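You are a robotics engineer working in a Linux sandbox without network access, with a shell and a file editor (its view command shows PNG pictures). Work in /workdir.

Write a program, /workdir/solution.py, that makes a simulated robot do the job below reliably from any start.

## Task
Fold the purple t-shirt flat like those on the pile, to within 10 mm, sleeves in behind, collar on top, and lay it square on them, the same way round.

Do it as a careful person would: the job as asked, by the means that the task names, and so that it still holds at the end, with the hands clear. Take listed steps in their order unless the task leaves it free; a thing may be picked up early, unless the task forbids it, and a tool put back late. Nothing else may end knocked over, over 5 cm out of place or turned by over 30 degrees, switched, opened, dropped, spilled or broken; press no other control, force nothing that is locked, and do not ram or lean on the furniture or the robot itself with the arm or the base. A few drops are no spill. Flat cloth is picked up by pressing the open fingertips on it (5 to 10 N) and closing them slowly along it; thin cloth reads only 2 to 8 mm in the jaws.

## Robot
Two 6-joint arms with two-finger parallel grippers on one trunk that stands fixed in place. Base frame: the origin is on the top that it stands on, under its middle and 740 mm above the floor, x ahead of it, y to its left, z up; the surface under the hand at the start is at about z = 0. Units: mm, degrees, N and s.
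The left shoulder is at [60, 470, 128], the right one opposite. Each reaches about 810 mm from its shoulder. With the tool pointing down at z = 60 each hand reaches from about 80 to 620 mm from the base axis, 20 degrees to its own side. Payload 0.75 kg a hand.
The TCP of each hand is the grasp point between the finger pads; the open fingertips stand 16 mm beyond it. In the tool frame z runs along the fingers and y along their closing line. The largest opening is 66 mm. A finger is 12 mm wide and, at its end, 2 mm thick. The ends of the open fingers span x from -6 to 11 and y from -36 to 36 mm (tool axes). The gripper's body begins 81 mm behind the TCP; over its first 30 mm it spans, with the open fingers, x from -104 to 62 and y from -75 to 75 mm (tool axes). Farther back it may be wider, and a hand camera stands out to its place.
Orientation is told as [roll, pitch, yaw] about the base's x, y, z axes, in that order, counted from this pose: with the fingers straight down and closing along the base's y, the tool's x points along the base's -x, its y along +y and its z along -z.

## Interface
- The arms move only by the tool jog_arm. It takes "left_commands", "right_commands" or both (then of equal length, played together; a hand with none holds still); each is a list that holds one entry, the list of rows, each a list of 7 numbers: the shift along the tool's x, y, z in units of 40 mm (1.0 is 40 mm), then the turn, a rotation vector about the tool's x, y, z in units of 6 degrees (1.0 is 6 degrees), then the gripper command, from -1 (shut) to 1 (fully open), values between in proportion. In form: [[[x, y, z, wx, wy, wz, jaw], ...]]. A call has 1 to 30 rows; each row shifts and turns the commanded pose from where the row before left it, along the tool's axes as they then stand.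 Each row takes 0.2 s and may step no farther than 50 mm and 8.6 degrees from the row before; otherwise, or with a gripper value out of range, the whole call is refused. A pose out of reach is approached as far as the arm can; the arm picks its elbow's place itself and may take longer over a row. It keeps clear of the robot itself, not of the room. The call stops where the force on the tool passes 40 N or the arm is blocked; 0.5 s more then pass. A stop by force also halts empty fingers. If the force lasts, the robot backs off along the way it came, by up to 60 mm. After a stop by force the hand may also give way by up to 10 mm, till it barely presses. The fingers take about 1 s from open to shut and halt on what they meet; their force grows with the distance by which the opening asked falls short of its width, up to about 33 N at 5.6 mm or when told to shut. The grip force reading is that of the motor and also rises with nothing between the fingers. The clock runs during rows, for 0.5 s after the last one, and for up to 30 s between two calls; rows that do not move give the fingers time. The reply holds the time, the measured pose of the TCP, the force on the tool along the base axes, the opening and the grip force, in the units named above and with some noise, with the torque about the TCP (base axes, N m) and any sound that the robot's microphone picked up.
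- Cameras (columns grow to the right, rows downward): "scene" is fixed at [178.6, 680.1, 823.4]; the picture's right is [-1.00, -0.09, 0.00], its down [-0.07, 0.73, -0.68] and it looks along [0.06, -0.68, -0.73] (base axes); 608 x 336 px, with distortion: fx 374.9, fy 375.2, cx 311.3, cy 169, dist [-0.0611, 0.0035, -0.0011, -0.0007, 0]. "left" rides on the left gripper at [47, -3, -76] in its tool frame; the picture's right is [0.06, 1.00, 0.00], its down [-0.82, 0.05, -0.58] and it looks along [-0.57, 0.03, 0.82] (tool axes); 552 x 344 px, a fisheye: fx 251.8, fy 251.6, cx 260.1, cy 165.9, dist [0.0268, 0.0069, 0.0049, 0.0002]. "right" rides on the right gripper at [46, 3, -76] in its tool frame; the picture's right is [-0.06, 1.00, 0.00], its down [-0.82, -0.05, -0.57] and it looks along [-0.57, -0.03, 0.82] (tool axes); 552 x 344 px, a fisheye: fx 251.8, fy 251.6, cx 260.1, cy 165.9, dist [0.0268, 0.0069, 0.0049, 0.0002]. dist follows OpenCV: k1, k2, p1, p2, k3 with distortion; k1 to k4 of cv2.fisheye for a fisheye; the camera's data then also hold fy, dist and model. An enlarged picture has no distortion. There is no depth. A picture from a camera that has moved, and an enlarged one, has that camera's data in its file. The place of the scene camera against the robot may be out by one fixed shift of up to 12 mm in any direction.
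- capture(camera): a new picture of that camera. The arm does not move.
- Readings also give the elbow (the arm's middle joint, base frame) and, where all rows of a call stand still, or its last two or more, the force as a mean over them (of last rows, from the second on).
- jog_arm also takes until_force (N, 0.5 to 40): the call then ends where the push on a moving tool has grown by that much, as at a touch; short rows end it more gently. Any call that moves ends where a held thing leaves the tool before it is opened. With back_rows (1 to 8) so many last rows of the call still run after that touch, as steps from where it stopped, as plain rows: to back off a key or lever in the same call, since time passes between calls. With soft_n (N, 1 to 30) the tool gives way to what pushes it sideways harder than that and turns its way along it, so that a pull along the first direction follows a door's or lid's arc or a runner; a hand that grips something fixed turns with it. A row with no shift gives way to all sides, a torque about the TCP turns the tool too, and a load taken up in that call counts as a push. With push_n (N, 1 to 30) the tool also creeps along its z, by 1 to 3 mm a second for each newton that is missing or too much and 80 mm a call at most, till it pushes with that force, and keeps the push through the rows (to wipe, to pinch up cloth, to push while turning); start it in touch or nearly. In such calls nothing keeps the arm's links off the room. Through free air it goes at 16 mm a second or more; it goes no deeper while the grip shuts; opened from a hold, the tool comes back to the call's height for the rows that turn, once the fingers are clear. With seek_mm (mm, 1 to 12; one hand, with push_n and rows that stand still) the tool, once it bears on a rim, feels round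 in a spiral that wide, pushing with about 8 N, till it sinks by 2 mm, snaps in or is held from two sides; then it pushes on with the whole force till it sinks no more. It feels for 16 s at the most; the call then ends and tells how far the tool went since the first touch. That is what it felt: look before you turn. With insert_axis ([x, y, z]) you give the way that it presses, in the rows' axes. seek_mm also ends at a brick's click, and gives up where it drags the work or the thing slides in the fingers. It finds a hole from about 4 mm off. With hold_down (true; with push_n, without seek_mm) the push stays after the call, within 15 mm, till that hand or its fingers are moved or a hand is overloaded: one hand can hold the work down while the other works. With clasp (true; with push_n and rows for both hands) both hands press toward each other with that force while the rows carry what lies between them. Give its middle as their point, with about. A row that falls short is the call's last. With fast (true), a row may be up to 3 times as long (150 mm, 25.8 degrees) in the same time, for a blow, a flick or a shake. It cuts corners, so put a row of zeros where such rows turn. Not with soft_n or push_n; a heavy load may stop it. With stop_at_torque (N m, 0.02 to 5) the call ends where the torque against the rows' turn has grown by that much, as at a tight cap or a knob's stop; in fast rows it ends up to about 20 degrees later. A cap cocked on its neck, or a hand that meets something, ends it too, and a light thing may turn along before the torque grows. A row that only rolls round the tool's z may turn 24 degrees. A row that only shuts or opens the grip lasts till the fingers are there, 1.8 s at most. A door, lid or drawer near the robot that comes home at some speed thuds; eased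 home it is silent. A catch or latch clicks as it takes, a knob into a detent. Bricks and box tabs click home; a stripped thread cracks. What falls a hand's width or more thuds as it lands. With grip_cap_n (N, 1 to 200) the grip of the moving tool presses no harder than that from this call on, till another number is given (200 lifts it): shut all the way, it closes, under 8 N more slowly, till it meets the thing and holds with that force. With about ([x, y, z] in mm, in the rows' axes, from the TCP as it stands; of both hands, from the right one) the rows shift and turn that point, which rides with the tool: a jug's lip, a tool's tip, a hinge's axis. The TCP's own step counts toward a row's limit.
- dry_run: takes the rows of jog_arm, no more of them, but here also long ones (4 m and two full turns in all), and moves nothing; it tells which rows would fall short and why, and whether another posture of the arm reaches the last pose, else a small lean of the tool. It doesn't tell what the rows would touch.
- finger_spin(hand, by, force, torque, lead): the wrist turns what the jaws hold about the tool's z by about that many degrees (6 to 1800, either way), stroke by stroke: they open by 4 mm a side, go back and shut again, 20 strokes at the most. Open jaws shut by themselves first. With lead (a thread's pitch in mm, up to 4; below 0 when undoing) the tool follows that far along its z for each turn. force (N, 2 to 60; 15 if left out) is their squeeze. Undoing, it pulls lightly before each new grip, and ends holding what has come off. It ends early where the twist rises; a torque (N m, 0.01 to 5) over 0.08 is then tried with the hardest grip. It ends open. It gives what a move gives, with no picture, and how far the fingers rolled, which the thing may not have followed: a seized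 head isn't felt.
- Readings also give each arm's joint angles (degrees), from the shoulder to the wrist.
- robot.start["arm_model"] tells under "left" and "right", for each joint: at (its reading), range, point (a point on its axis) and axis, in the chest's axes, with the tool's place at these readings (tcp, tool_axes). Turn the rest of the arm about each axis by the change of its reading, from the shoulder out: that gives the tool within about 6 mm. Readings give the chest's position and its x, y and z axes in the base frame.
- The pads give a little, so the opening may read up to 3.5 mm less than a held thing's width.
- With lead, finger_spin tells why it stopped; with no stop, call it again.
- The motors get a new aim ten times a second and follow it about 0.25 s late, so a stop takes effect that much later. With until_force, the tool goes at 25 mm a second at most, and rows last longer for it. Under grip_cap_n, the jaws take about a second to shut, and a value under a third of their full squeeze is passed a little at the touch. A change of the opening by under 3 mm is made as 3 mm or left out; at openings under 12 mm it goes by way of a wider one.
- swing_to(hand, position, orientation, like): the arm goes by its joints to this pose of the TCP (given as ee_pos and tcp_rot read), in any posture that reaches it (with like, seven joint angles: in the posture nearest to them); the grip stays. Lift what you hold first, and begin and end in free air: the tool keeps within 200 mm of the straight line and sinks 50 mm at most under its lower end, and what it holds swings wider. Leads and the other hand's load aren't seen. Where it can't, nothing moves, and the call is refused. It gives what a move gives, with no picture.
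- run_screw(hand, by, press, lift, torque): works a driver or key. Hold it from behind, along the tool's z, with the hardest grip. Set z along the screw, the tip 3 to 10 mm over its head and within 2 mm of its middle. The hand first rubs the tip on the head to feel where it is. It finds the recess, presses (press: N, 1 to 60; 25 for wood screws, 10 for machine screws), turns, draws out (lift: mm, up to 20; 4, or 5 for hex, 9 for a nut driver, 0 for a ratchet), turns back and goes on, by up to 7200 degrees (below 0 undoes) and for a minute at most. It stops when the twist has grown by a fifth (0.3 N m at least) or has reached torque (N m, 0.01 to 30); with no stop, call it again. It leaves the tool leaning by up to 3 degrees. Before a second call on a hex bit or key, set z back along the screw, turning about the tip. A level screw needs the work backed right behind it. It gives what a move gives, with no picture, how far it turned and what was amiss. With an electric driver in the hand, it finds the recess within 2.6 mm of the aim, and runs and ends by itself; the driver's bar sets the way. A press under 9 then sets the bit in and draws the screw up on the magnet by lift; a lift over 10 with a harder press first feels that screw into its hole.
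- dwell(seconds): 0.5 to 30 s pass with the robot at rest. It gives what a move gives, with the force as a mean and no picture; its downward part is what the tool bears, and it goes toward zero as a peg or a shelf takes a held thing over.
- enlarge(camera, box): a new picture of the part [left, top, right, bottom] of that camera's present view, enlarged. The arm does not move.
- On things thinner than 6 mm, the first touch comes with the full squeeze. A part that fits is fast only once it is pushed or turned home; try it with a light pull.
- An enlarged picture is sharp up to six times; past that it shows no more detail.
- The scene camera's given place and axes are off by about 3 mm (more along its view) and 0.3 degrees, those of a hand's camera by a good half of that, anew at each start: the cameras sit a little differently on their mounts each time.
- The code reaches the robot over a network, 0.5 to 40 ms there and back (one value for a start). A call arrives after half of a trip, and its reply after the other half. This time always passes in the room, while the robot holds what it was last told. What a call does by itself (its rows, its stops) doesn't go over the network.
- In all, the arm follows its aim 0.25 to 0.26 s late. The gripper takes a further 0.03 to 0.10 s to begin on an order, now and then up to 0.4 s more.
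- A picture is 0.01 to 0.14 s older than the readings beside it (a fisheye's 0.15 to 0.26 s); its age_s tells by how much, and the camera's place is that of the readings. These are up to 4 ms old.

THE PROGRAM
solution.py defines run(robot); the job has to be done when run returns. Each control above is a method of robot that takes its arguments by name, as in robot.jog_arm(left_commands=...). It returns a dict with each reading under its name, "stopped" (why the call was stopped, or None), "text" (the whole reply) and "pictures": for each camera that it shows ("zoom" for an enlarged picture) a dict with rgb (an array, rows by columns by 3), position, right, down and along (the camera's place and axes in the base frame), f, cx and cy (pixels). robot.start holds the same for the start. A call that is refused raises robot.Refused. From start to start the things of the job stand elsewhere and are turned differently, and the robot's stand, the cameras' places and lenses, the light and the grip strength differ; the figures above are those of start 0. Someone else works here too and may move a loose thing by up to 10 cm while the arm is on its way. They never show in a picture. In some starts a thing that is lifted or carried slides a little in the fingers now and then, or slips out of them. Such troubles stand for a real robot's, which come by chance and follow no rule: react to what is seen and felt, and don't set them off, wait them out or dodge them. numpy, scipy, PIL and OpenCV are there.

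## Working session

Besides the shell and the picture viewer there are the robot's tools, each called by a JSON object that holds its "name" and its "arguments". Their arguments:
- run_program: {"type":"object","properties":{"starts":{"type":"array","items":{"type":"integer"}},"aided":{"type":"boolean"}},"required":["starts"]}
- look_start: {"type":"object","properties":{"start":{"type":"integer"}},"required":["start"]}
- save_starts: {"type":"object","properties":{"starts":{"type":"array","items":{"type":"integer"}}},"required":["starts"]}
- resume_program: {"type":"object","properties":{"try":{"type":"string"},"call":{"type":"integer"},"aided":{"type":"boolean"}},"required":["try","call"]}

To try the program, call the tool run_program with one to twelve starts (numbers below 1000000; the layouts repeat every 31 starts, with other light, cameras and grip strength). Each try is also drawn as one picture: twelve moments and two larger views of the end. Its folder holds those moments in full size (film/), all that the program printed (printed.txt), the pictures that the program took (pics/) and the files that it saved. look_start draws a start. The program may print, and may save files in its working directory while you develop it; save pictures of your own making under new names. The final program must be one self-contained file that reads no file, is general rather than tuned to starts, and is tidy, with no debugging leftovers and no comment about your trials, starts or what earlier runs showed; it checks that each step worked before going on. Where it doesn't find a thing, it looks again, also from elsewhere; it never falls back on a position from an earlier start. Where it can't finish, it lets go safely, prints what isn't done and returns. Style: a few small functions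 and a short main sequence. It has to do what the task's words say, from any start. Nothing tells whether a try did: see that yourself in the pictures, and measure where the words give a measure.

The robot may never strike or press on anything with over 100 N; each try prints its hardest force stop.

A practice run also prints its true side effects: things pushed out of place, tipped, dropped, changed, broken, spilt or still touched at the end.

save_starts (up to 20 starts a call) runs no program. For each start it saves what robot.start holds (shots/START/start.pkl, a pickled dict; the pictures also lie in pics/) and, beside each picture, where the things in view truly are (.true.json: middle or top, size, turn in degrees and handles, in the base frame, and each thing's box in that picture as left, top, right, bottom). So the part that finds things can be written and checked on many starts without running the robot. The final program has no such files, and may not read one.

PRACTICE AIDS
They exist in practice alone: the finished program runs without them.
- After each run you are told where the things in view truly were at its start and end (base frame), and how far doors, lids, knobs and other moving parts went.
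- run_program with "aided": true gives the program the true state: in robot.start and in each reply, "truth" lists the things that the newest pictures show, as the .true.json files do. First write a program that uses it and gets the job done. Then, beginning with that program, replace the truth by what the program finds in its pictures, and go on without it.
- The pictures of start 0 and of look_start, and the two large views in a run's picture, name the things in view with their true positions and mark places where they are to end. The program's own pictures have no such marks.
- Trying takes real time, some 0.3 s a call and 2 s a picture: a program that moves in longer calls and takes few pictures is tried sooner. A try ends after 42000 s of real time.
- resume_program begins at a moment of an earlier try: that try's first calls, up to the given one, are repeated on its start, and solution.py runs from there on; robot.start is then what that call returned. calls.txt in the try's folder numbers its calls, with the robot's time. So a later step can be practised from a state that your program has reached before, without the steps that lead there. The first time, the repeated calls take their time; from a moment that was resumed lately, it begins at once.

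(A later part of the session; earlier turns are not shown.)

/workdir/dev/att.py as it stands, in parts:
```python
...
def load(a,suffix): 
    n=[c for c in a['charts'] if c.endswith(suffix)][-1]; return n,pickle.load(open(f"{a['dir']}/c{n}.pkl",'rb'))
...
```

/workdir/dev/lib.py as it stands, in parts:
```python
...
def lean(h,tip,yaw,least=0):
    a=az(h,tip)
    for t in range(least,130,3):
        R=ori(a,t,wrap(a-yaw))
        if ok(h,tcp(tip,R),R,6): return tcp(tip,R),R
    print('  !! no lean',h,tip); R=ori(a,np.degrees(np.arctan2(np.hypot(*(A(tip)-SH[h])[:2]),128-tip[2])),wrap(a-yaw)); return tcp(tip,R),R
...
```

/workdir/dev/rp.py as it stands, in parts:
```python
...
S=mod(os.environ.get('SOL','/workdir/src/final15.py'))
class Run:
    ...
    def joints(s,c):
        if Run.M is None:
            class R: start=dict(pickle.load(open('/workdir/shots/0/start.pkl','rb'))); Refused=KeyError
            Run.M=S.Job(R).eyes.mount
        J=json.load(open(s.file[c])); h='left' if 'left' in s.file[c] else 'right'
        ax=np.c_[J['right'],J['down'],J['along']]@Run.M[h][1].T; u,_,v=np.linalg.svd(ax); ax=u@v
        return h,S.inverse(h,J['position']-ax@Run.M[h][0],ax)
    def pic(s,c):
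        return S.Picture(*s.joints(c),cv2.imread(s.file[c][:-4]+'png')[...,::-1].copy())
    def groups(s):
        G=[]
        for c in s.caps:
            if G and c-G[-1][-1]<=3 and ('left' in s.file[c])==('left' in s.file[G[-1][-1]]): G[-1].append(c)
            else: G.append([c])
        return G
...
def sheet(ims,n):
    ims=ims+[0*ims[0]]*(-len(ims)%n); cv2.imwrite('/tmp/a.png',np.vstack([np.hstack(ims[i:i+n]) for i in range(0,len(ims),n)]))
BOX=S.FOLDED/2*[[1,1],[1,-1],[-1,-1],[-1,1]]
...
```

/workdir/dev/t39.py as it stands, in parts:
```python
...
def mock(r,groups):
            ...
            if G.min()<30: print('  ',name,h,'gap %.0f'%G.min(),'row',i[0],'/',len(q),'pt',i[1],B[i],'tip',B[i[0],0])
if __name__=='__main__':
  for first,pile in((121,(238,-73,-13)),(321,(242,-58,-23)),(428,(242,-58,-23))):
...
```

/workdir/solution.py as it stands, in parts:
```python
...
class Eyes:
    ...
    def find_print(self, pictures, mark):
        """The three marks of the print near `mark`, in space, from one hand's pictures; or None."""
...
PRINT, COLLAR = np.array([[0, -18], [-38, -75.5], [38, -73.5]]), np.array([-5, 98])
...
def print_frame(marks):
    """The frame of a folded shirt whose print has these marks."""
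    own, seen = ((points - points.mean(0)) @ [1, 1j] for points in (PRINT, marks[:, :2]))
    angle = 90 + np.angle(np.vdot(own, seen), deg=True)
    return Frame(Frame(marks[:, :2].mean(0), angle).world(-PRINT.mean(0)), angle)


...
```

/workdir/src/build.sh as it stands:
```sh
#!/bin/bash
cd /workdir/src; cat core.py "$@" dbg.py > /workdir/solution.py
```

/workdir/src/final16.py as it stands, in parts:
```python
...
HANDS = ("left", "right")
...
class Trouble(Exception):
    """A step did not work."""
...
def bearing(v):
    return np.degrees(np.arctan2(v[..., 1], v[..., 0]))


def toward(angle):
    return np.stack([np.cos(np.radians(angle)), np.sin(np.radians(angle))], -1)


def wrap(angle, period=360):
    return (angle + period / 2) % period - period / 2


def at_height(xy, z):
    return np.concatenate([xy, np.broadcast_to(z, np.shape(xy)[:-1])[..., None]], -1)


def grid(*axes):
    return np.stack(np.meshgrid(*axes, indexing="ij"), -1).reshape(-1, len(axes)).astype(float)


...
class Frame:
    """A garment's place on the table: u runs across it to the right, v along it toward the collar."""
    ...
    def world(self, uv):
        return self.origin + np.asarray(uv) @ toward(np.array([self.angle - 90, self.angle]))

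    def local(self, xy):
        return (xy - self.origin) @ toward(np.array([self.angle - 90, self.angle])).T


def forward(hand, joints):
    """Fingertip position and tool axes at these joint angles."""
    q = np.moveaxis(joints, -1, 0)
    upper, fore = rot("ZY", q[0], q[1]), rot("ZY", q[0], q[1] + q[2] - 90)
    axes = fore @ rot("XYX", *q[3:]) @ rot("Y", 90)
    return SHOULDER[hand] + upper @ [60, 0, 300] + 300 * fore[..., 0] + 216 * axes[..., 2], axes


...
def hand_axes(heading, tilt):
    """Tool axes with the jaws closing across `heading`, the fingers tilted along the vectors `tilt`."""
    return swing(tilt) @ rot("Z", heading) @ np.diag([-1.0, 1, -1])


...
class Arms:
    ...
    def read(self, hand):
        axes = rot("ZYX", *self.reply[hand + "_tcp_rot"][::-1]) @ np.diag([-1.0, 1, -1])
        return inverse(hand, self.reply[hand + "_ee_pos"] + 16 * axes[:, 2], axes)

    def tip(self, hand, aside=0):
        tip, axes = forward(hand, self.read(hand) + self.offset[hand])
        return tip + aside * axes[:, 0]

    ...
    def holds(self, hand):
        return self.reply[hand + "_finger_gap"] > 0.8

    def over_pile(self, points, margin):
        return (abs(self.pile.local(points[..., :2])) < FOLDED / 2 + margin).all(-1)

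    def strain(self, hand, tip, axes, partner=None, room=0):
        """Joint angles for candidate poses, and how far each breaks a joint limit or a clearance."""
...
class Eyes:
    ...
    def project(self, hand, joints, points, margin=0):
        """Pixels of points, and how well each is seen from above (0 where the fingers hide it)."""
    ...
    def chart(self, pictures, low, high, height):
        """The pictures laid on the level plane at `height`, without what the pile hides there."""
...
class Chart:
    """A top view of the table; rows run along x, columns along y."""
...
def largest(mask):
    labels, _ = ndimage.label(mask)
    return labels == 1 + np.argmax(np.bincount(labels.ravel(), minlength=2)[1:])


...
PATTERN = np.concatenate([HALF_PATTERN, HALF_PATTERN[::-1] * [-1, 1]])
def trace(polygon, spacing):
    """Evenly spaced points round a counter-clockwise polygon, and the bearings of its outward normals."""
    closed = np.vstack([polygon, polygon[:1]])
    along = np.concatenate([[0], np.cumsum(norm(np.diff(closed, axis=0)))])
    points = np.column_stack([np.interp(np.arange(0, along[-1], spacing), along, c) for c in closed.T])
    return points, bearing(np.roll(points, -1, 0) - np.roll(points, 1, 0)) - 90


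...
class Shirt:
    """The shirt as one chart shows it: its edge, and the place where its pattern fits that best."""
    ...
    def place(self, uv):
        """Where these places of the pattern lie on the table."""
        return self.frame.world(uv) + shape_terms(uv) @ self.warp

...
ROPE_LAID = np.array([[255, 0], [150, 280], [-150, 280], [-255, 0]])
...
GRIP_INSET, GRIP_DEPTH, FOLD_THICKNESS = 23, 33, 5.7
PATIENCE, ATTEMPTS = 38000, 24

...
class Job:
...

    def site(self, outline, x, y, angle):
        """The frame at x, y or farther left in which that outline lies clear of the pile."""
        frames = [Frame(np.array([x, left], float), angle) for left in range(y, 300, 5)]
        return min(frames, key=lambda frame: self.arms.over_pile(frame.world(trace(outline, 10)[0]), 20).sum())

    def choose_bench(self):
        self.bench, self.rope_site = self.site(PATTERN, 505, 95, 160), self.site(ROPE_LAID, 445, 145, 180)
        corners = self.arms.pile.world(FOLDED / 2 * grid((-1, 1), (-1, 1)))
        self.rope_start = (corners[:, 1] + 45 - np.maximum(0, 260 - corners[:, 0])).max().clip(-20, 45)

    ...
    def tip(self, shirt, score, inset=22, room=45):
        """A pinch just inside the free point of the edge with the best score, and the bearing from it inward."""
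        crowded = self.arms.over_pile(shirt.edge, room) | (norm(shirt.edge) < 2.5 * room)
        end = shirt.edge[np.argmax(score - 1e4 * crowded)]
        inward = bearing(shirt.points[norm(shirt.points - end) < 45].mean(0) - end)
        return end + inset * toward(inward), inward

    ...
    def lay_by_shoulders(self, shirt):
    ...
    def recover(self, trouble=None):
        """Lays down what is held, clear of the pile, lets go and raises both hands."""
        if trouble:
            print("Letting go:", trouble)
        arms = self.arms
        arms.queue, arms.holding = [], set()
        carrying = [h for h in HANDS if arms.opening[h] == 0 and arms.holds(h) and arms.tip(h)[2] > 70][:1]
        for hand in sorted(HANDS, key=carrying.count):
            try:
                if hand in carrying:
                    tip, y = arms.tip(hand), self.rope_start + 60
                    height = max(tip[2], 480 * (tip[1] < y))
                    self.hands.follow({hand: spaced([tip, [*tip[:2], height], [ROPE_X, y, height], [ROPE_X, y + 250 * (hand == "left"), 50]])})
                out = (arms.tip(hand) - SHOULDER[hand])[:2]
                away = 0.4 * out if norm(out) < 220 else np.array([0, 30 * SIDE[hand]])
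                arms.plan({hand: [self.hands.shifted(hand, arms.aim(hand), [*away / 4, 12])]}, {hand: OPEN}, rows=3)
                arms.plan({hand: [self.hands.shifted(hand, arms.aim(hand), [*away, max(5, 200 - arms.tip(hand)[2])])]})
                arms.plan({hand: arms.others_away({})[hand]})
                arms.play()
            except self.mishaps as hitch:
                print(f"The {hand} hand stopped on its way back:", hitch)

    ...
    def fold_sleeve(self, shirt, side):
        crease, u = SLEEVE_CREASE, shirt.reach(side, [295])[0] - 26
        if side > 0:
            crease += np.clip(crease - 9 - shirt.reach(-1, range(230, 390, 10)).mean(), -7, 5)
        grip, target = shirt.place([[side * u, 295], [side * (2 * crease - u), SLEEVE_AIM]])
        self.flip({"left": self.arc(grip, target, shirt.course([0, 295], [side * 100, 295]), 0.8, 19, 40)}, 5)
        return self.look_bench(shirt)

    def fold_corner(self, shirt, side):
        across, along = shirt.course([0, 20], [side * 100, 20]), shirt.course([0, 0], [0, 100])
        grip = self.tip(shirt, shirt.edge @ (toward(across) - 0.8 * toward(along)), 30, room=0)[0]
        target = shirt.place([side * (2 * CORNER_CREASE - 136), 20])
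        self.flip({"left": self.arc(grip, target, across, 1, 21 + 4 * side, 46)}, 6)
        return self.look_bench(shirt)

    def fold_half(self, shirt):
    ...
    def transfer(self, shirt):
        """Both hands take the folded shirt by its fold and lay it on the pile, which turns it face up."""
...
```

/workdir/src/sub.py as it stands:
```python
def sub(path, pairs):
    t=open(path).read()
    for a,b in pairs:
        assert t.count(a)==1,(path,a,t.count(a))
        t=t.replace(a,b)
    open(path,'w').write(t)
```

```bash
cd /workdir/dev; export SOL=/workdir/src/final16.py; cat > t42.py <<'E'
from t39 import *
piles={}
for f in sorted(glob.glob('/workdir/runs/0[23]*/log.txt')):
    m=re.search(r'^pile Frame\(origin=array\(\[([^\]]*)\]\), angle=np.float64\(([^)]*)\)',open(f).read(),re.M)
    if m: piles[int(re.search(r'start(\d+)',f)[1])%31]=(*map(float,m[1].split(',')),float(m[2]))
piles[11]=(12,-192,-2)
def lay(p,width=140,length=225,verbose=False):
    r=Run('039','104'); j=r.j; a=j.arms; a.offset={h:np.zeros(6) for h in S.HANDS}; log=mock(r,[]); a.pile=S.Frame(np.array(p[:2]),p[2]); j.choose_bench()
    j.find_package=lambda s:(S.Frame(j.bench.world([0,205]),160),width+46,length,np.zeros(2))
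    T=[]; old=j.hands.run
    def run(trails,paths,*x,**k): T.append((trails,paths,dict(j.hands.heading))); old(trails,paths,*x,**k)
    j.hands.run=run; j.transfer(None); trails,paths,head=T[-1]; s=''
    for h in S.HANDS:
        t,ax=S.forward(h,np.array(trails[h])); lean=np.degrees(np.arccos(-ax[:,2,2]))[:,None]*S.toward(S.bearing(ax[:,:,2]))
        turn=S.wrap(S.bearing((np.swapaxes(S.hand_axes(0*lean[:,0],lean),1,2)@ax)[:,:,1]*[-1,1,1])-90-head[h]-paths[h][:,3])
        s+=f" {h[0]} turn {turn.round().astype(int)[[0,2,-3,-2,-1]]} lean {lean[-1].round()} xy {ax[-1,1,0]:.1f} q6 {trails[h][-1][5]:.0f} st {a.strain(h,t,ax)[1].max():.0f}"
    return s,r,log
if __name__=='__main__':
    for n,p in sorted(piles.items(),key=lambda x:x[1][0])[:12]: print(n,np.round(p),lay(p)[0])
E
python3 t42.py
```

```text
11 [  12 -192   -2]  l turn [  0   0  25 -60 -25] lean [ 40. -40.] xy 0.8 q6 -26 st 1 r turn [0 0 0 0 0] lean [32. 32.] xy -0.8 q6 90 st 0
21 [  68. -206.    4.]  l turn [  0   0   0   0 -60] lean [-16. -16.] xy -0.5 q6 -123 st 0 r turn [0 0 0 0 0] lean [16. 32.] xy -0.9 q6 76 st 0
24 [ 119. -257.   -1.]  l turn [0 0 0 0 0] lean [  0. -32.] xy 0.8 q6 -3 st 0 r turn [ 0  0  0  0 60] lean [8. 8.] xy 0.5 q6 155 st 4
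14 [ 124. -220.   24.]  l turn [0 0 0 0 0] lean [ -8. -40.] xy 0.7 q6 -19 st 0 r turn [ 0  0  0  0 60] lean [-32.   8.] xy -0.1 q6 -140 st 0
28 [ 125. -221.   10.]  l turn [0 0 0 0 0] lean [  0. -32.] xy 0.8 q6 -15 st 0 r turn [0 0 0 0 0] lean [-32.  -0.] xy 1.0 q6 126 st 0
18 [ 127. -233.  -34.]  l turn [0 0 0 0 0] lean [  8. -32.] xy -0.7 q6 -152 st 0 r turn [0 0 0 0 0] lean [48.  8.] xy -0.8 q6 96 st 0
30 [ 132. -208.   14.]  l turn [0 0 0 0 0] lean [  0. -32.] xy 0.8 q6 -19 st 0 r turn [ 0  0  0  0 60] lean [-24.  16.] xy -0.2 q6 -123 st 1
7 [ 140. -196.  -19.]  l turn [0 0 0 0 0] lean [  8. -16.] xy -0.9 q6 -165 st 0 r turn [0 0 0 0 0] lean [40. 24.] xy -0.8 q6 90 st 0
8 [ 174. -224.  -22.]  l turn [0 0 0 0 0] lean [  8. -32.] xy -0.8 q6 -160 st 0 r turn [0 0 0 0 0] lean [40. 24.] xy -0.8 q6 91 st 0
0 [ 180. -184.   13.]  l turn [0 0 0 0 0] lean [  8. -32.] xy 0.8 q6 -21 st 0 r turn [0 0 0 0 0] lean [-32.  32.] xy -0.8 q6 -97 st 0
16 [ 185. -188.   17.]  l turn [0 0 0 0 0] lean [  8. -32.] xy 0.8 q6 -24 st 0 r turn [0 0 0 0 0] lean [-24.  24.] xy -0.8 q6 -88 st 0
15 [ 187. -246.   -6.]  l turn [0 0 0 0 0] lean [  0. -40.] xy -0.8 q6 -164 st 0 r turn [0 0 0 0 0] lean [-8.  8.] xy 1.0 q6 157 st 4
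```

```bash
cd /workdir/src; python3 - <<'E'
from sub import sub
sub('job16.py', [
('''        carrying = [h for h in HANDS if arms.opening[h] == 0 and arms.holds(h) and arms.tip(h)[2] > 70][:1]
''','''        aloft = lambda tip: tip[2] > 70 + arms.pile_top * bool(arms.pile and arms.over_pile(tip, 0))
        carrying = [h for h in HANDS if arms.opening[h] == 0 and arms.holds(h) and aloft(arms.tip(h))][:1]
''')])
E
cat core.py hands.py job16.py | grep -v '# DBG' > final16.py; cd ../dev; cat > t43.py <<'E'
from rp import *
run=sys.argv[1]; ims=[]
for n in sys.argv[2:]:
    r=Run(run,n); j=r.j; G=r.groups(); a=j.arms; P=[r.pic(c) for c in G[-1]]
    best=max(P,key=lambda p:j.eyes.project(p.hand,p.joints+a.offset[p.hand],S.at_height(a.pile.world(BOX*1.2),80))[1].min())
    ch=j.eyes.chart([best],a.pile.origin-170,a.pile.origin+170,a.pile_top+16); im=cv2.resize(ch.rgb[...,::-1].copy(),(340,340),interpolation=cv2.INTER_CUBIC)
    cv2.polylines(im,[(a.pile.world(BOX)-ch.corner)[:,::-1].round().astype(np.int32)],True,(0,255,0),1); im=cv2.resize(im[::-1,::-1],(250,250)).copy(); cv2.putText(im,n,(2,14),0,.5,(0,0,255),1)
    f=cv2.imread(sorted(glob.glob(r.d+'/film/*.png'))[-1]); print(n,f.shape)
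    b,g,rr=np.moveaxis(f.astype(int),-1,0); m=S.largest((b-g>18)&(rr-g>8)); y,x=np.argwhere(m).mean(0); k=f.shape[1]/640
    ims.append(np.vstack([im,cv2.resize(cv2.getRectSubPix(f,(int(190*k),int(150*k)),(x,y)),(250,197),interpolation=cv2.INTER_CUBIC)]))
sheet(ims,5)
E
python3 t43.py 039 100 101 102 103 105 106 107 108 109 111
```

```text
100 (400, 640, 3)
101 (400, 640, 3)
102 (400, 640, 3)
103 (400, 640, 3)
105 (400, 640, 3)
106 (400, 640, 3)
107 (400, 640, 3)
108 (400, 640, 3)
109 (400, 640, 3)
111 (400, 640, 3)
```

View /tmp/a.png

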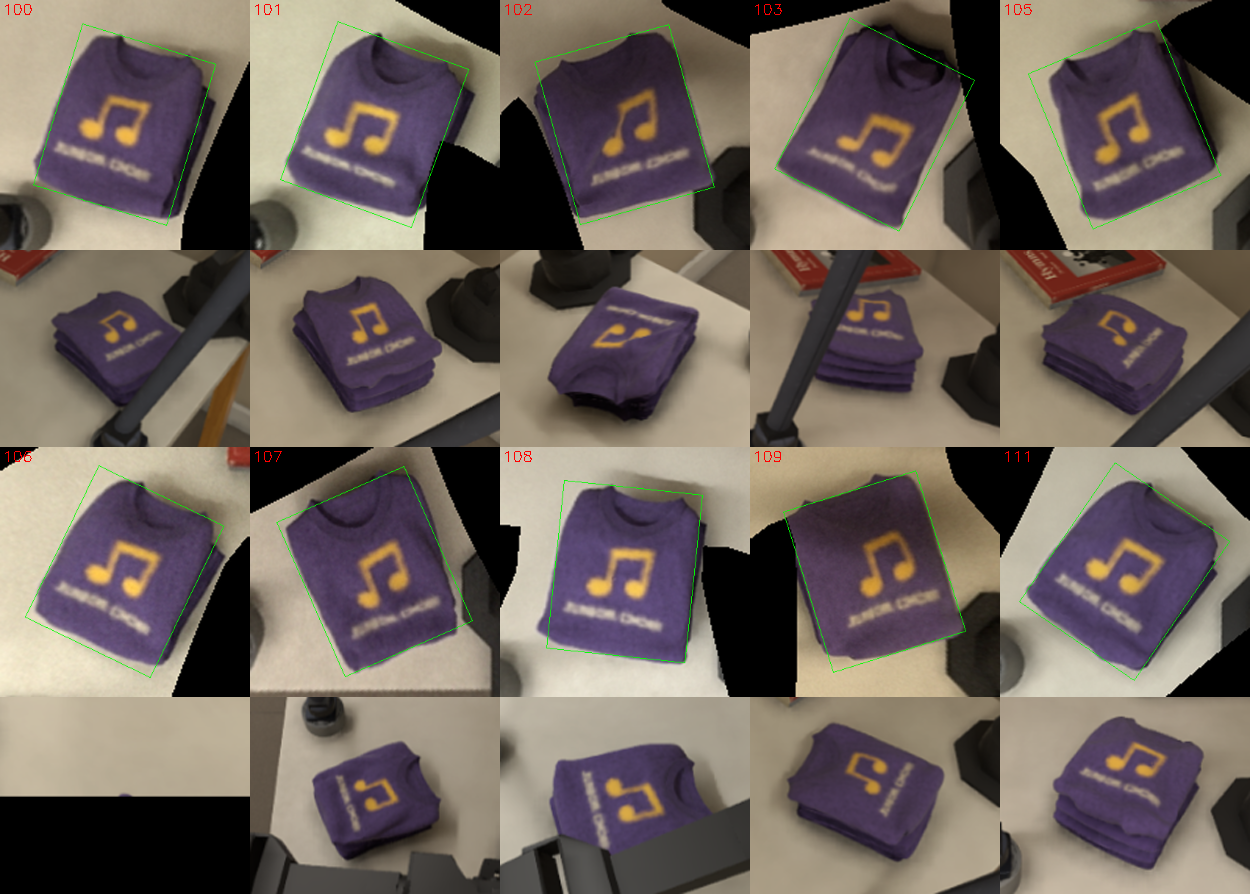

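```bash
cd /workdir/dev; SOL=/workdir/src/final16.py python3 - <<'E'
from t42 import *
s,r,log=lay(piles[11]); a=r.j.arms
for k,name in ((-3,'aloft'),(-2,'laid')):
    a.command,a.opening=log[k][1][-1]; n=len(log); r.j.recover(S.Trouble(name)); print([len(q) for _,q in log[n:]]); del log[n:]
a.pile=None; a.pile_top=0.; r.j.recover(); print('ok')
E
cd ..; sed 's/^PATIENCE, ATTEMPTS = 38000, 24/PATIENCE, ATTEMPTS = 15000, 24/' src/final16.py > solution.py; diff src/final16.py solution.py; python3 -m py_compile solution.py
```

```text
Letting go: aloft
[17, 25, 20]
Letting go: laid
[33, 21]
ok
762c762
< PATIENCE, ATTEMPTS = 38000, 24
---
> PATIENCE, ATTEMPTS = 15000, 24
```

{"name": "run_program", "arguments": {"starts": [112,113,114]}}

```text
start 112: the program ran to its end; ended at 498 s after 238 calls; force stops 0; side effects: none; picture: runs/041_start112/film.png
truly, at the start (base frame, mm): purple choir t-shirt middle [139.0, 151.0, 30.0], its own corners (two of the hem, then the upper outer ends) [[103.0, 159.0, 2.0], [106.0, 218.0, 2.0], [92.0, 179.0, 23.0], [173.0, 154.0, 1.0]], the middle of its top edge [166.0, 218.0, 3.0], 21% lying open; music book middle [557.0, -403.0, 24.0], turned -1.0 degrees; music book middle [558.0, -403.0, 8.0], turned -1.0 degrees; folded purple t-shirt middle [271.0, -158.0, 52.0], turned -88.0 degrees; folded purple t-shirt middle [272.0, -156.0, 31.0], turned -87.0 degrees; folded purple t-shirt middle [278.0, -164.0, 10.0], turned -90.0 degrees
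truly, at the end (base frame, mm): purple choir t-shirt middle [262.0, -163.0, 78.0], its own corners (two of the hem, then the upper outer ends) [[353.0, -159.0, 65.0], [321.0, -182.0, 66.0], [282.0, -123.0, 82.0], [292.0, -198.0, 81.0]], the middle of its top edge [384.0, -160.0, 63.0], 28% lying open; music book middle [557.0, -403.0, 24.0], turned -1.0 degrees; music book middle [558.0, -403.0, 8.0], turned -1.0 degrees; folded purple t-shirt middle [271.0, -158.0, 52.0], turned -88.0 degrees; stock box middle [630.0, 500.0, 28.0], turned -95.0 degrees; folded purple t-shirt middle [272.0, -156.0, 31.0], turned -87.0 degrees
The shirt measures 189 by 231 mm; its edges are up to 2 mm off.
Attempt 1, errors as shares of what is allowed: {'size': 0.27, 'edges': 0.19, 'squareness': 0.81, 'height': 0.87, 'collar': 0.08, 'turn': 0.26}
The shirt lies folded on the pile.

start 113: the program ran to its end; ended at 394 s after 187 calls; force stops 0; side effects: none; picture: runs/041_start113/film.png
truly, at the start (base frame, mm): purple choir t-shirt middle [210.0, 163.0, 30.0], its own corners (two of the hem, then the upper outer ends) [[174.0, 170.0, 2.0], [176.0, 229.0, 2.0], [162.0, 190.0, 23.0], [244.0, 168.0, 1.0]], the middle of its top edge [235.0, 231.0, 3.0], 21% lying open; music book middle [557.0, -353.0, 24.0], turned -1.0 degrees; music book middle [558.0, -353.0, 8.0], turned -1.0 degrees; stock box middle [630.0, 550.0, 28.0], turned -95.0 degrees; folded purple t-shirt middle [186.0, -159.0, 52.0], turned -82.0 degrees; folded purple t-shirt middle [186.0, -154.0, 31.0], turned -81.0 degrees; folded purple t-shirt middle [193.0, -159.0, 10.0], turned -83.0 degrees
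truly, at the end (base frame, mm): purple choir t-shirt middle [169.0, -166.0, 79.0], its own corners (two of the hem, then the upper outer ends) [[227.0, -115.0, 69.0], [223.0, -152.0, 64.0], [197.0, -132.0, 87.0], [203.0, -195.0, 82.0]], the middle of its top edge [296.0, -163.0, 64.0], 28% lying open; music book middle [557.0, -353.0, 24.0], turned -1.0 degrees; music book middle [558.0, -353.0, 8.0], turned -1.0 degrees; stock box middle [630.0, 550.0, 28.0], turned -95.0 degrees; folded purple t-shirt middle [186.0, -161.0, 52.0], turned -81.0 degrees
The shirt measures 188 by 230 mm; its edges are up to 6 mm off.
Attempt 1, errors as shares of what is allowed: {'size': 0.16, 'edges': 0.63, 'squareness': 0.97, 'height': 0.83, 'collar': 0.68, 'turn': 0.47}
The shirt lies folded on the pile.

start 114: the program ran to its end; ended at 589 s after 278 calls; force stops 0; side effects: none; picture: runs/041_start114/film.png
truly, at the start (base frame, mm): purple choir t-shirt middle [146.0, 87.0, 30.0], its own corners (two of the hem, then the upper outer ends) [[109.0, 84.0, 2.0], [95.0, 141.0, 2.0], [92.0, 99.0, 23.0], [177.0, 101.0, 1.0]], the middle of its top edge [151.0, 159.0, 3.0], 21% lying open; music book middle [507.0, -453.0, 24.0], turned -1.0 degrees; music book middle [508.0, -453.0, 8.0], turned -1.0 degrees; stock box middle [580.0, 450.0, 28.0], turned -95.0 degrees; pencil middle [595.0, 630.0, 3.0], turned -60.0 degrees; folded purple t-shirt middle [75.0, -206.0, 52.0], turned -86.0 degrees
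truly, at the end (base frame, mm): purple choir t-shirt middle [54.0, -205.0, 78.0], its own corners (two of the hem, then the upper outer ends) [[125.0, -193.0, 67.0], [143.0, -265.0, 65.0], [91.0, -173.0, 77.0], [90.0, -242.0, 72.0]], the middle of its top edge [177.0, -188.0, 64.0], 29% lying open; music book middle [507.0, -453.0, 24.0], turned -1.0 degrees; music book middle [508.0, -453.0, 8.0], turned -1.0 degrees; stock box middle [580.0, 450.0, 28.0], turned -95.0 degrees; pencil middle [595.0, 630.0, 3.0], turned -60.0 degrees
Letting go: stopped in row 4 (left hand): the held thing left the tool; the commanded pose is now the measured one
The shirt measures 189 by 230 mm; its edges are up to 6 mm off.
Attempt 1, errors as shares of what is allowed: {'size': 0.13, 'edges': 0.63, 'squareness': 0.7, 'height': 0.81, 'collar': 0.64, 'turn': 0.2}
The shirt lies folded on the pile.
```

```bash
cd /workdir; cp src/final16.py solution.py; cd dev; python3 t43.py 041 112 113 114; cp /tmp/a.png /tmp/b.png; python3 - <<'E'
import cv2,json,numpy as np,glob
ims=[]
for n in (5,22,29):
    ims.append(np.hstack([cv2.resize(cv2.imread(f'/workdir/shots/{n}/pics/000_{c}.png'),(520,310)) for c in('scene','left','right')]))
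    T={}
    for f in glob.glob(f'/workdir/shots/{n}/pics/*.true.json'):
        for t in json.load(open(f))['things']: T[t['name'],tuple(t['centre'])]=t.get('yaw')
    print(n,T)
cv2.imwrite('/tmp/a.png',np.vstack(ims))
E
```

```text
112 (400, 640, 3)
113 (400, 640, 3)
114 (400, 640, 3)
5 {('purple choir t-shirt', (136.0, -62.0, 30.0)): None, ('folded purple t-shirt', (136.0, 196.0, 52.0)): 102.0, ('folded purple t-shirt', (136.0, 192.0, 31.0)): 104.0}
22 {('purple choir t-shirt', (130.0, -124.0, 30.0)): None}
29 {('purple choir t-shirt', (136.0, -20.0, 30.0)): None, ('folded purple t-shirt', (94.0, 261.0, 52.0)): 114.0, ('folded purple t-shirt', (95.0, 266.0, 31.0)): 115.0, ('folded purple t-shirt', (87.0, 267.0, 10.0)): 113.0}
```

View /tmp/b.png

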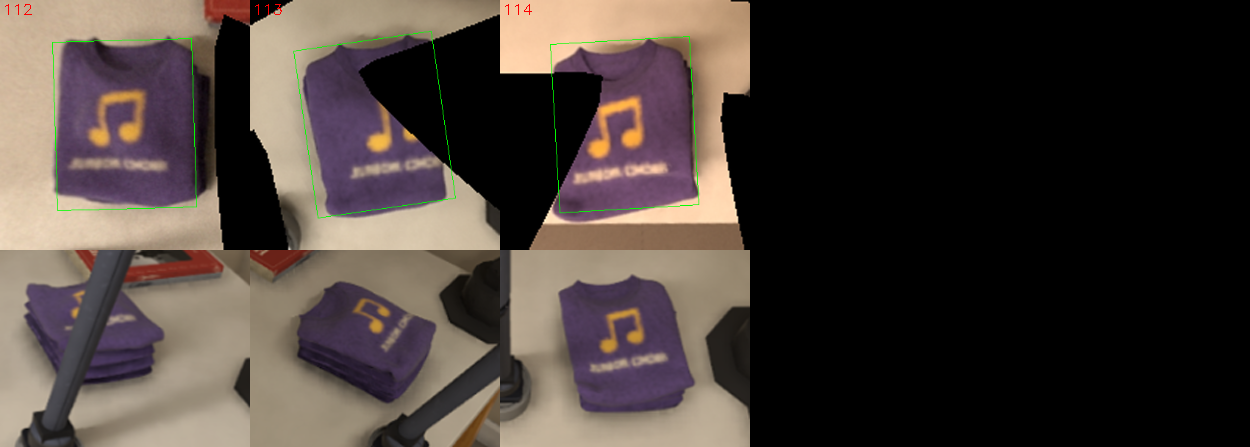

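View /tmp/a.png

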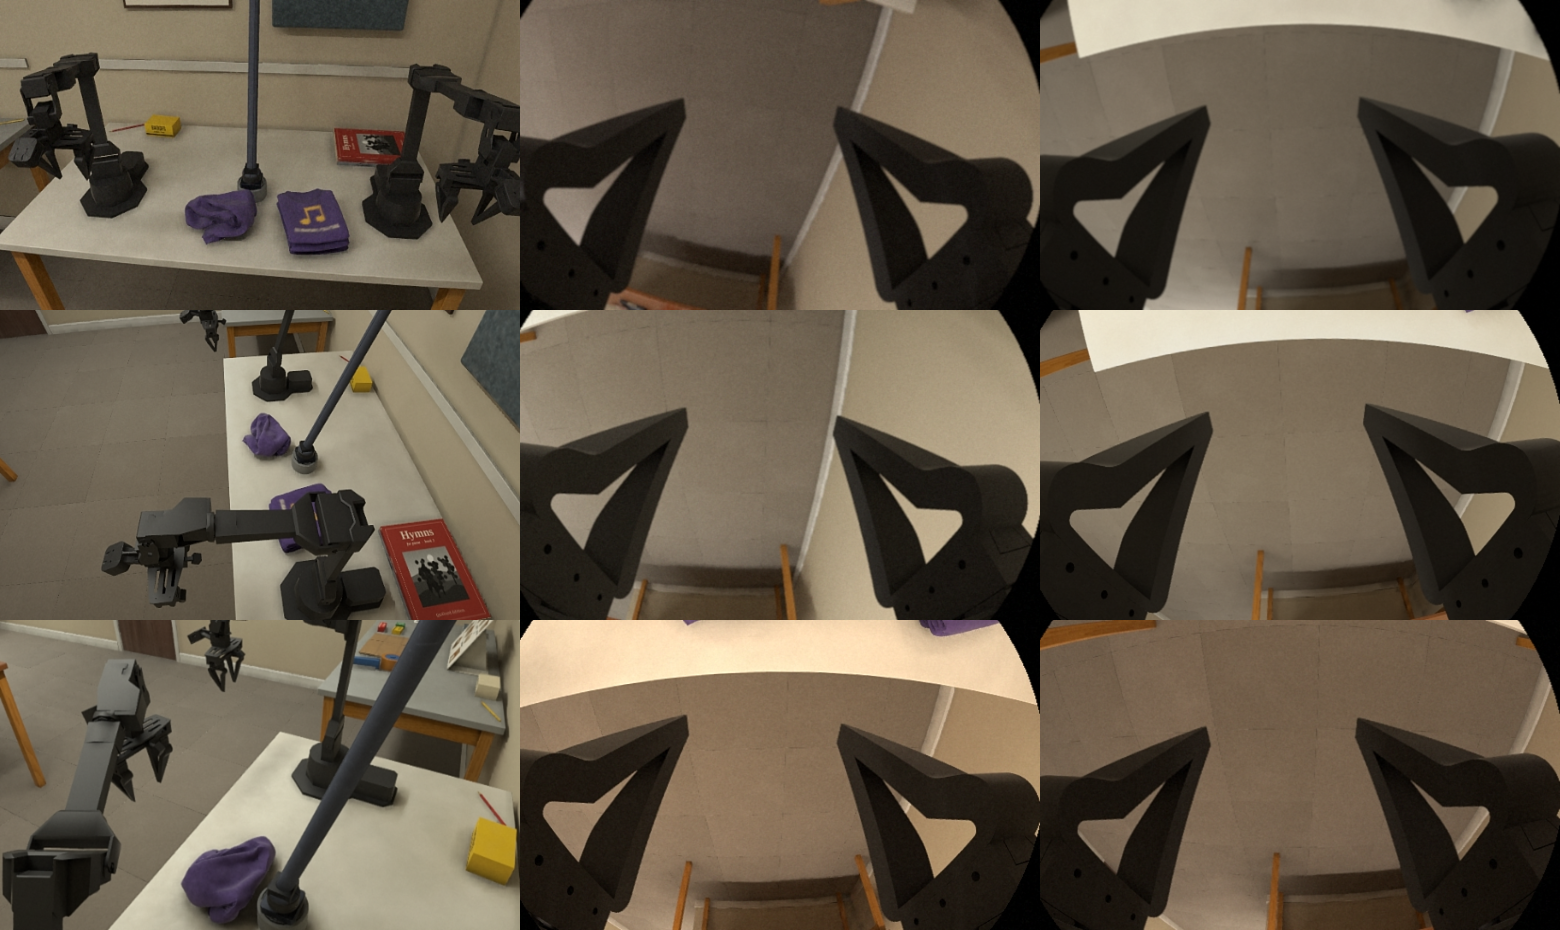

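```bash
cd /workdir/dev; export SOL=/workdir/src/final16.py; cat > t44.py <<'E'
from t42 import *
r=Run('039','110'); j=r.j; a=j.arms; P17=a.pile
for n,p in sorted(piles.items()):
    a.pile=S.Frame(np.array(p[:2]),p[2]); j.choose_bench()
    if j.bench.origin[1]>95: print(n,j.bench.origin[1],end=' | ')
print(len(piles))
def shirt(F,lo=-300,hi=300,v0=0):
    rgb=np.full((410,575,3),(200,190,170),np.uint8); c=np.array([-100,-350]); P=F.world(np.c_[S.PATTERN[:,0].clip(lo,hi),S.PATTERN[:,1].clip(v0,500)])
    cv2.fillPoly(rgb,[((P-c)/2)[:,::-1].round().astype(np.int32)],(90,60,130))
    class B: frame=F; warp=np.zeros((5,2))
    return S.Shirt(S.Chart(c,rgb,np.ones(rgb.shape[:2],bool)),B)
def test(x,y,ang,pile=P17):
    r=Run('039','110'); j=r.j; a=j.arms; a.pile=pile; log=mock(r,[]); F=j.bench=S.Frame(np.array([x,y],float),ang); j.look=lambda *x:None; j.smooth=lambda s:s; C=[]; out=[]
    old=j.hands.prepare
    def prep(m):
        p,c=old(m); C.append((round(c),[round(float(np.degrees(np.arccos(-p[h][1][2,2])))) for h in m])); return p,0
    j.hands.prepare=prep; j.find_package=lambda s:(S.Frame(F.world([0,205]),ang),186,225,np.zeros(2))
    for name,f in (('sh',lambda:j.lay_by_shoulders(shirt(F))),('s-',lambda:j.fold_sleeve(shirt(F),-1)),('c-',lambda:j.fold_corner(shirt(F),-1)),('s+',lambda:j.fold_sleeve(shirt(F,-90),1)),('c+',lambda:j.fold_corner(shirt(F,-90),1)),('half',lambda:j.fold_half(shirt(F,-75,75))),('tr',lambda:j.transfer(None))):
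        log.clear(); C.clear()
        try: f()
        except Exception as e: out.append(name+' '+str(e)[:20]); continue
        st=max(a.strain(h,*S.forward(h,np.array([x[h]+a.offset[h] for _,q in log[1:3 if name=='tr' else None] for x,o in q])))[1].max() for h in S.HANDS)
        out.append(f'{name} {C[0][0]} {C[0][1]} s{st:.0f}')
    clear=(abs(pile.local(F.world(S.trace(S.PATTERN,10)[0])))-S.FOLDED/2).max(1).min()
    print(x,y,ang,'clear %.0f'%clear,'|',' | '.join(out))
test(505,95,160,S.Frame(np.array([180,-184.]),13)); test(505,145,160,S.Frame(np.array([180,-184.]),13))
for c in ((505,190,160),(505,165,155),(505,140,150),(490,145,152),(480,140,150),(473,111,147),(490,120,147),(505,110,145)): test(*c)
E
time python3 t44.py
```

```text
2 130.0 | 4 140.0 | 17 190.0 | 23 125.0 | 28
505 95 160 clear 56 | sh 58 [21, 0] s15 | s- 9 [0] s0 | c- 36 [24] s0 | s+ 5 [0] s0 | c+ 46 [36] s0 | half 150 [22, 36] s0 | tr 52 [45, 39] s0
505 145 160 clear 88 | sh 101 [27, 9] s10 | s- 9 [0] s0 | c- 24 [12] s0 | s+ 6 [0] s0 | c+ 60 [28] s0 | half 162 [22, 42] s0 | tr 59 [45, 45] s0
505 190 160 clear 20 | sh 'NoneType' object is | s- 9 [0] s0 | c- 12 [0] s0 | s+ 6 [0] s0 | c+ 66 [34] s0 | half 372 [37, 48] s23 | tr 80 [39, 45] s0
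505 165 155 clear 29 | sh 85 [12, 24] s11 | s- 8 [0] s0 | c- 13 [0] s0 | s+ 7 [0] s0 | c+ 76 [33] s0 | half 202 [25, 45] s18 | tr 66 [39, 45] s0
505 140 150 clear 34 | sh 79 [0, 27] s0 | s- 7 [0] s0 | c- 38 [0] s0 | s+ 7 [0] s0 | c+ 89 [33] s1 | half 226 [34, 39] s6 | tr 53 [39, 45] s0
490 145 152 clear 30 | sh 79 [6, 27] s11 | s- 8 [0] s0 | c- 56 [3] s0 | s+ 7 [0] s0 | c+ 73 [30] s0 | half 163 [21, 36] s19 | tr 45 [39, 45] s0
480 140 150 clear 23 | sh 84 [3, 27] s15 | s- 8 [0] s0 | c- 56 [0] s0 | s+ 7 [0] s0 | c+ 61 [34] s0 | half 248 [36, 36] s21 | tr 44 [39, 45] s0
473 111 147 clear 2 | sh 85 [0, 24] s10 | s- 8 [0] s0 | c- 55 [0] s0 | s+ 7 [0] s0 | c+ 59 [34] s0 | half 340 [21, 33] s34 | tr 43 [39, 45] s0
490 120 147 clear 15 | sh 80 [0, 27] s13 | s- 7 [0] s0 | c- 56 [0] s2 | s+ 7 [0] s0 | c+ 73 [30] s0 | half 191 [28, 36] s6 | tr 44 [39, 45] s0
505 110 145 clear 15 | sh 81 [0, 30] s6 | s- 7 [0] s0 | c- 47 [3] s0 | s+ 7 [0] s0 | c+ 130 [33] s0 | half 246 [36, 36] s0 | tr 45 [39, 45] s0
real	0m30.956s
user	0m30.966s
sys	0m0.176s
```

```bash
cd /workdir/src; cp job16.py job17.py; python3 - <<'E'
from sub import sub
sub('job17.py', [
('''    def site(self, outline, x, y, angle):
        """The frame at x, y or farther left in which that outline lies clear of the pile."""
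        frames = [Frame(np.array([x, left], float), angle) for left in range(y, 300, 5)]
''','''    def site(self, outline, places):
        """The first of these frames (x, y, angle) in which that outline lies clear of the pile."""
        frames = [Frame(place[:2], place[2]) for place in places]
'''),
('''        self.bench, self.rope_site = self.site(PATTERN, 505, 95, 160), self.site(ROPE_LAID, 445, 145, 180)
''','''        shifted, turned = grid([505], range(95, 145, 5), [160]), np.linspace([505, 145, 160], [490, 140, 148], 4)
        self.bench = self.site(PATTERN, [*shifted, *turned])
        self.rope_site = self.site(ROPE_LAID, grid([445], range(145, 300, 5), [180]))
''')])
E
cat core.py hands.py job17.py | grep -v '# DBG' > final17.py; cd ../dev; cat > t45.py <<'E'
from t42 import *
r=Run('039','110'); j=r.j; print('110',j.bench)
for n,p in sorted(piles.items()):
    j.arms.pile=S.Frame(np.array(p[:2]),p[2]); j.choose_bench(); print(n,j.bench.origin,float(j.bench.angle),j.rope_site.origin,float(j.rope_site.angle),round(j.rope_start))
E
SOL=/workdir/src/final16.py python3 t45.py >/tmp/16.txt; SOL=/workdir/src/final17.py python3 t45.py > /tmp/17.txt; diff /tmp/16.txt /tmp/17.txt; cd ../src; ./build.sh hands.py job17.py m1.py; cd ../dev; python3 sim.py 20 >/dev/null; grep -E "Letting|Attempt|Error" /tmp/m_start20/log.txt | cut -c1-100; cd ..; sed 's/^PATIENCE, ATTEMPTS = 38000, 24/PATIENCE, ATTEMPTS = 12300, 24/' src/final17.py > solution.py; diff src/final17.py solution.py; python3 -m py_compile solution.py
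```

```text
1c1
< 110 Frame(origin=array([505., 190.]), angle=160)
---
> 110 Frame(origin=array([495. , 141.7]), angle=np.float64(152.0))
18c18
< 17 [505. 190.] 160.0 [445. 240.] 180.0 32
---
> 17 [495.  141.7] 152.0 [445. 240.] 180.0 32
Letting go: the shirt does not lie face up on the pile
Attempt 1, errors as shares of what is allowed: {'folding it and laying it on the pile': inf}
Letting go: the shirt is not in view
    if 'take_back' in L: raise TimeoutError('done')
TimeoutError: done
762c762
< PATIENCE, ATTEMPTS = 38000, 24
---
> PATIENCE, ATTEMPTS = 12300, 24
```

{"name": "run_program", "arguments": {"starts": [104,110]}}

```text
start 104: the program ran to its end; ended at 2488 s after 1095 calls; force stops 0; side effects: none; picture: runs/042_start104/film.png
truly, at the start (base frame, mm): purple choir t-shirt middle [75.0, 132.0, 30.0], its own corners (two of the hem, then the upper outer ends) [[47.0, 156.0, 2.0], [77.0, 206.0, 2.0], [46.0, 178.0, 23.0], [107.0, 119.0, 1.0]], the middle of its top edge [130.0, 179.0, 3.0], 20% lying open; music book middle [457.0, -453.0, 24.0], turned -1.0 degrees; music book middle [458.0, -453.0, 8.0], turned -1.0 degrees; stock box middle [530.0, 450.0, 28.0], turned -95.0 degrees; pencil middle [545.0, 630.0, 3.0], turned -60.0 degrees
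truly, at the end (base frame, mm): purple choir t-shirt middle [-18.0, -183.0, 79.0], its own corners (two of the hem, then the upper outer ends) [[47.0, -202.0, 77.0], [79.0, -256.0, 74.0], [-7.0, -142.0, 84.0], [2.0, -248.0, 74.0]], the middle of its top edge [113.0, -169.0, 65.0], 27% lying open; music book middle [457.0, -453.0, 24.0], turned -1.0 degrees; music book middle [458.0, -453.0, 8.0], turned -1.0 degrees; stock box middle [530.0, 450.0, 28.0], turned -95.0 degrees; pencil middle [545.0, 630.0, 3.0], turned -60.0 degrees
Letting go: a pose was out of reach
The shirt measures 197 by 244 mm; its edges are up to 17 mm off.
Attempt 1, errors as shares of what is allowed: {'size': 2.12, 'edges': 1.88, 'squareness': 1.23, 'height': 1.05, 'collar': 0.89, 'turn': 0.35}
Letting go: the shirt is not in view
Letting go: the pinch caught nothing
Letting go: the shirt is not in view
The shirt measures 188 by 230 mm; its edges are up to 25 mm off.
Attempt 2, errors as shares of what is allowed: {'size': 0.09, 'edges': 2.74, 'squareness': 1.17, 'height': 0.89, 'collar': 1.36, 'turn': 0.6}
Letting go: the shirt is not in view
Letting go: a pose was out of reach
The shirt measures 197 by 233 mm; its edges are up to 8 mm off.
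Attempt 3, errors as shares of what is allowed: {'size': 1.19, 'edges': 0.88, 'squareness': 1.07, 'height': 1.0, 'collar': 1.43, 'turn': 0.52}
Letting go: the shirt is not in view
Letting go: the pinch caught nothing
Letting go: the shirt is not in view
The shirt measures 196 by 227 mm; its edges are up to 17 mm off.
Attempt 4, errors as shares of what is allowed: {'size': 0.97, 'edges': 1.85, 'squareness': 1.44, 'height': 0.84, 'collar': 1.38, 'turn': 0.44}
Letting go: the shirt is not in view
Letting go: the pinch caught nothing
The shirt measures 189 by 224 mm; its edges are up to 15 mm off.
Attempt 5, errors as shares of what is allowed: {'size': 0.76, 'edges': 1.72, 'squareness': 1.34, 'height': 0.88, 'collar': 1.37, 'turn': 0.46}
Not done for the shirt: edges, squareness, collar

start 110: the program ran to its end; ended at 1819 s after 827 calls; force stops 3, the hardest at 52 N; side effects: none; picture: runs/042_start110/film.png
truly, at the start (base frame, mm): purple choir t-shirt middle [106.0, 176.0, 30.0], its own corners (two of the hem, then the upper outer ends) [[75.0, 196.0, 2.0], [99.0, 250.0, 2.0], [72.0, 219.0, 23.0], [139.0, 168.0, 1.0]], the middle of its top edge [155.0, 230.0, 3.0], 20% lying open; music book middle [557.0, -353.0, 24.0], turned -1.0 degrees; music book middle [558.0, -353.0, 8.0], turned -1.0 degrees
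truly, at the end (base frame, mm): purple choir t-shirt middle [230.0, -74.0, 78.0], its own corners (two of the hem, then the upper outer ends) [[327.0, -78.0, 67.0], [295.0, -163.0, 73.0], [241.0, -72.0, 71.0], [245.0, -124.0, 85.0]], the middle of its top edge [346.0, -116.0, 64.0], 29% lying open; music book middle [557.0, -353.0, 24.0], turned -1.0 degrees; music book middle [558.0, -353.0, 8.0], turned -1.0 degrees; stock box middle [630.0, 550.0, 28.0], turned -95.0 degrees
The cloth is thick here: stopped in row 4 (left hand): the force on the tool passed its limit at 41 N (the readings are from after the stop); the commanded pose is now the measured one
Letting go: the cloth is out of reach
Letting go: the cloth is out of reach
The shirt measures 188 by 217 mm; its edges are up to 7 mm off.
Attempt 1, errors as shares of what is allowed: {'size': 1.68, 'edges': 0.83, 'squareness': 0.66, 'height': 0.86, 'collar': 0.08, 'turn': 0.36}
Letting go: the shirt is not in view
The cloth is thick here: stopped in row 6 (right hand): the held thing left the tool; the commanded pose is now the measured one
The cloth is thick here: stopped in row 5 (left hand): the force on the tool passed its limit at 40 N (the readings are from after the stop); the commanded pose is now the measured one
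The cloth is thick here: stopped in row 7 (left hand): the force on the tool passed its limit at 52 N (the readings are from after the stop); the commanded pose is now the measured one
The shirt measures 201 by 224 mm; its edges are up to 11 mm off.
Attempt 2, errors as shares of what is allowed: {'size': 1.68, 'edges': 1.18, 'squareness': 0.68, 'height': 0.7, 'collar': 0.1, 'turn': 0.51}
Letting go: the shirt is not in view
The shirt measures 196 by 231 mm; its edges are up to 4 mm off.
Attempt 3, errors as shares of what is allowed: {'size': 0.98, 'edges': 0.48, 'squareness': 0.92, 'height': 0.8, 'collar': 0.49, 'turn': 0.71}
The shirt lies folded on the pile.
```

```bash
cd /workdir; cp src/final17.py solution.py; cd dev; python3 t43.py 042 104 110; python3 - <<'E'
import cv2,numpy as np
a=cv2.imread('/tmp/a.png')[:,:500]; f=[cv2.resize(cv2.imread(f'/workdir/runs/042_start{n}/film.png')[600:,:640],(600,375)) for n in(104,110)]
cv2.imwrite('/tmp/a.png',np.hstack([cv2.resize(a,(420,375))]+f))
E
cat > t46.py <<'E'
from rp import *
r=Run('042','110'); j=r.j; print(j.arms.pile,j.arms.pile_top,j.arms.offset); G=r.groups()
for g in G[3:]:
    if len(g)==4 and r.joints(g[0])[0]=='right':
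        m=j.eyes.find_print([r.pic(c) for c in g],np.append(j.arms.pile.world(S.PRINT[0]),60)); f=S.print_frame(m); print(r.calls[g[0]][0],f.origin,round(f.angle,1))
E
python3 t46.py; cd ..; diff solution.py runs/042_start110/solution.py; grep -n -E "DBG|SPY|snap\(|show\(|pickle|open\(" solution.py; grep -n "#" solution.py
```

```text
104 (400, 640, 3)
110 (400, 640, 3)
Frame(origin=array([236.6, -72.9]), angle=np.float64(-15.133968108727089)) 64.89407600228756 {'left': array([ 1.3, -0.5,  0. , -1.4,  3.7,  1.2]), 'right': array([ 3. , -0.5,  0.6, -5.3, -2.1,  0.4])}
632.9 [236.3 -71.3] -15.0
1275.7 [236.4 -72.2] -15.4
1735.7 [236.6 -73.8] -15.7
762c762
< PATIENCE, ATTEMPTS = 38000, 24
---
> PATIENCE, ATTEMPTS = 12300, 24
39:# ---------------------------------------------------------------- geometry
118:# ---------------------------------------------------------------- arms
230:# ---------------------------------------------------------------- cameras
445:# ---------------------------------------------------------------- the shirt
552:# ---------------------------------------------------------------- handling cloth
754:# ---------------------------------------------------------------- the job
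817:    # ------------------------------------------------------------ looking
893:    # ------------------------------------------------------------ unfolding
1091:    # ------------------------------------------------------------ folding
1203:    # ------------------------------------------------------------ checking
```

View /tmp/a.png

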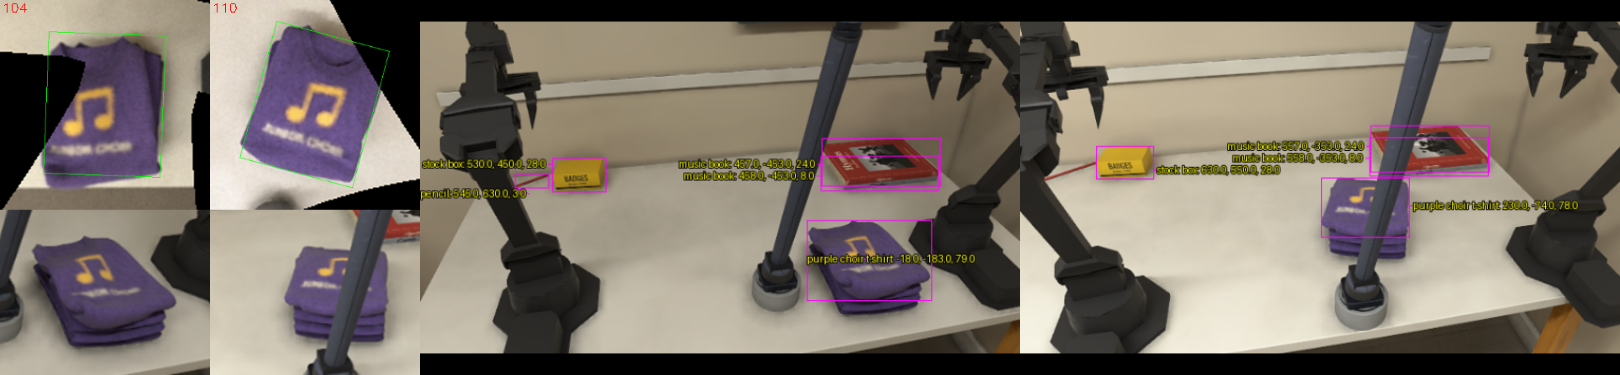

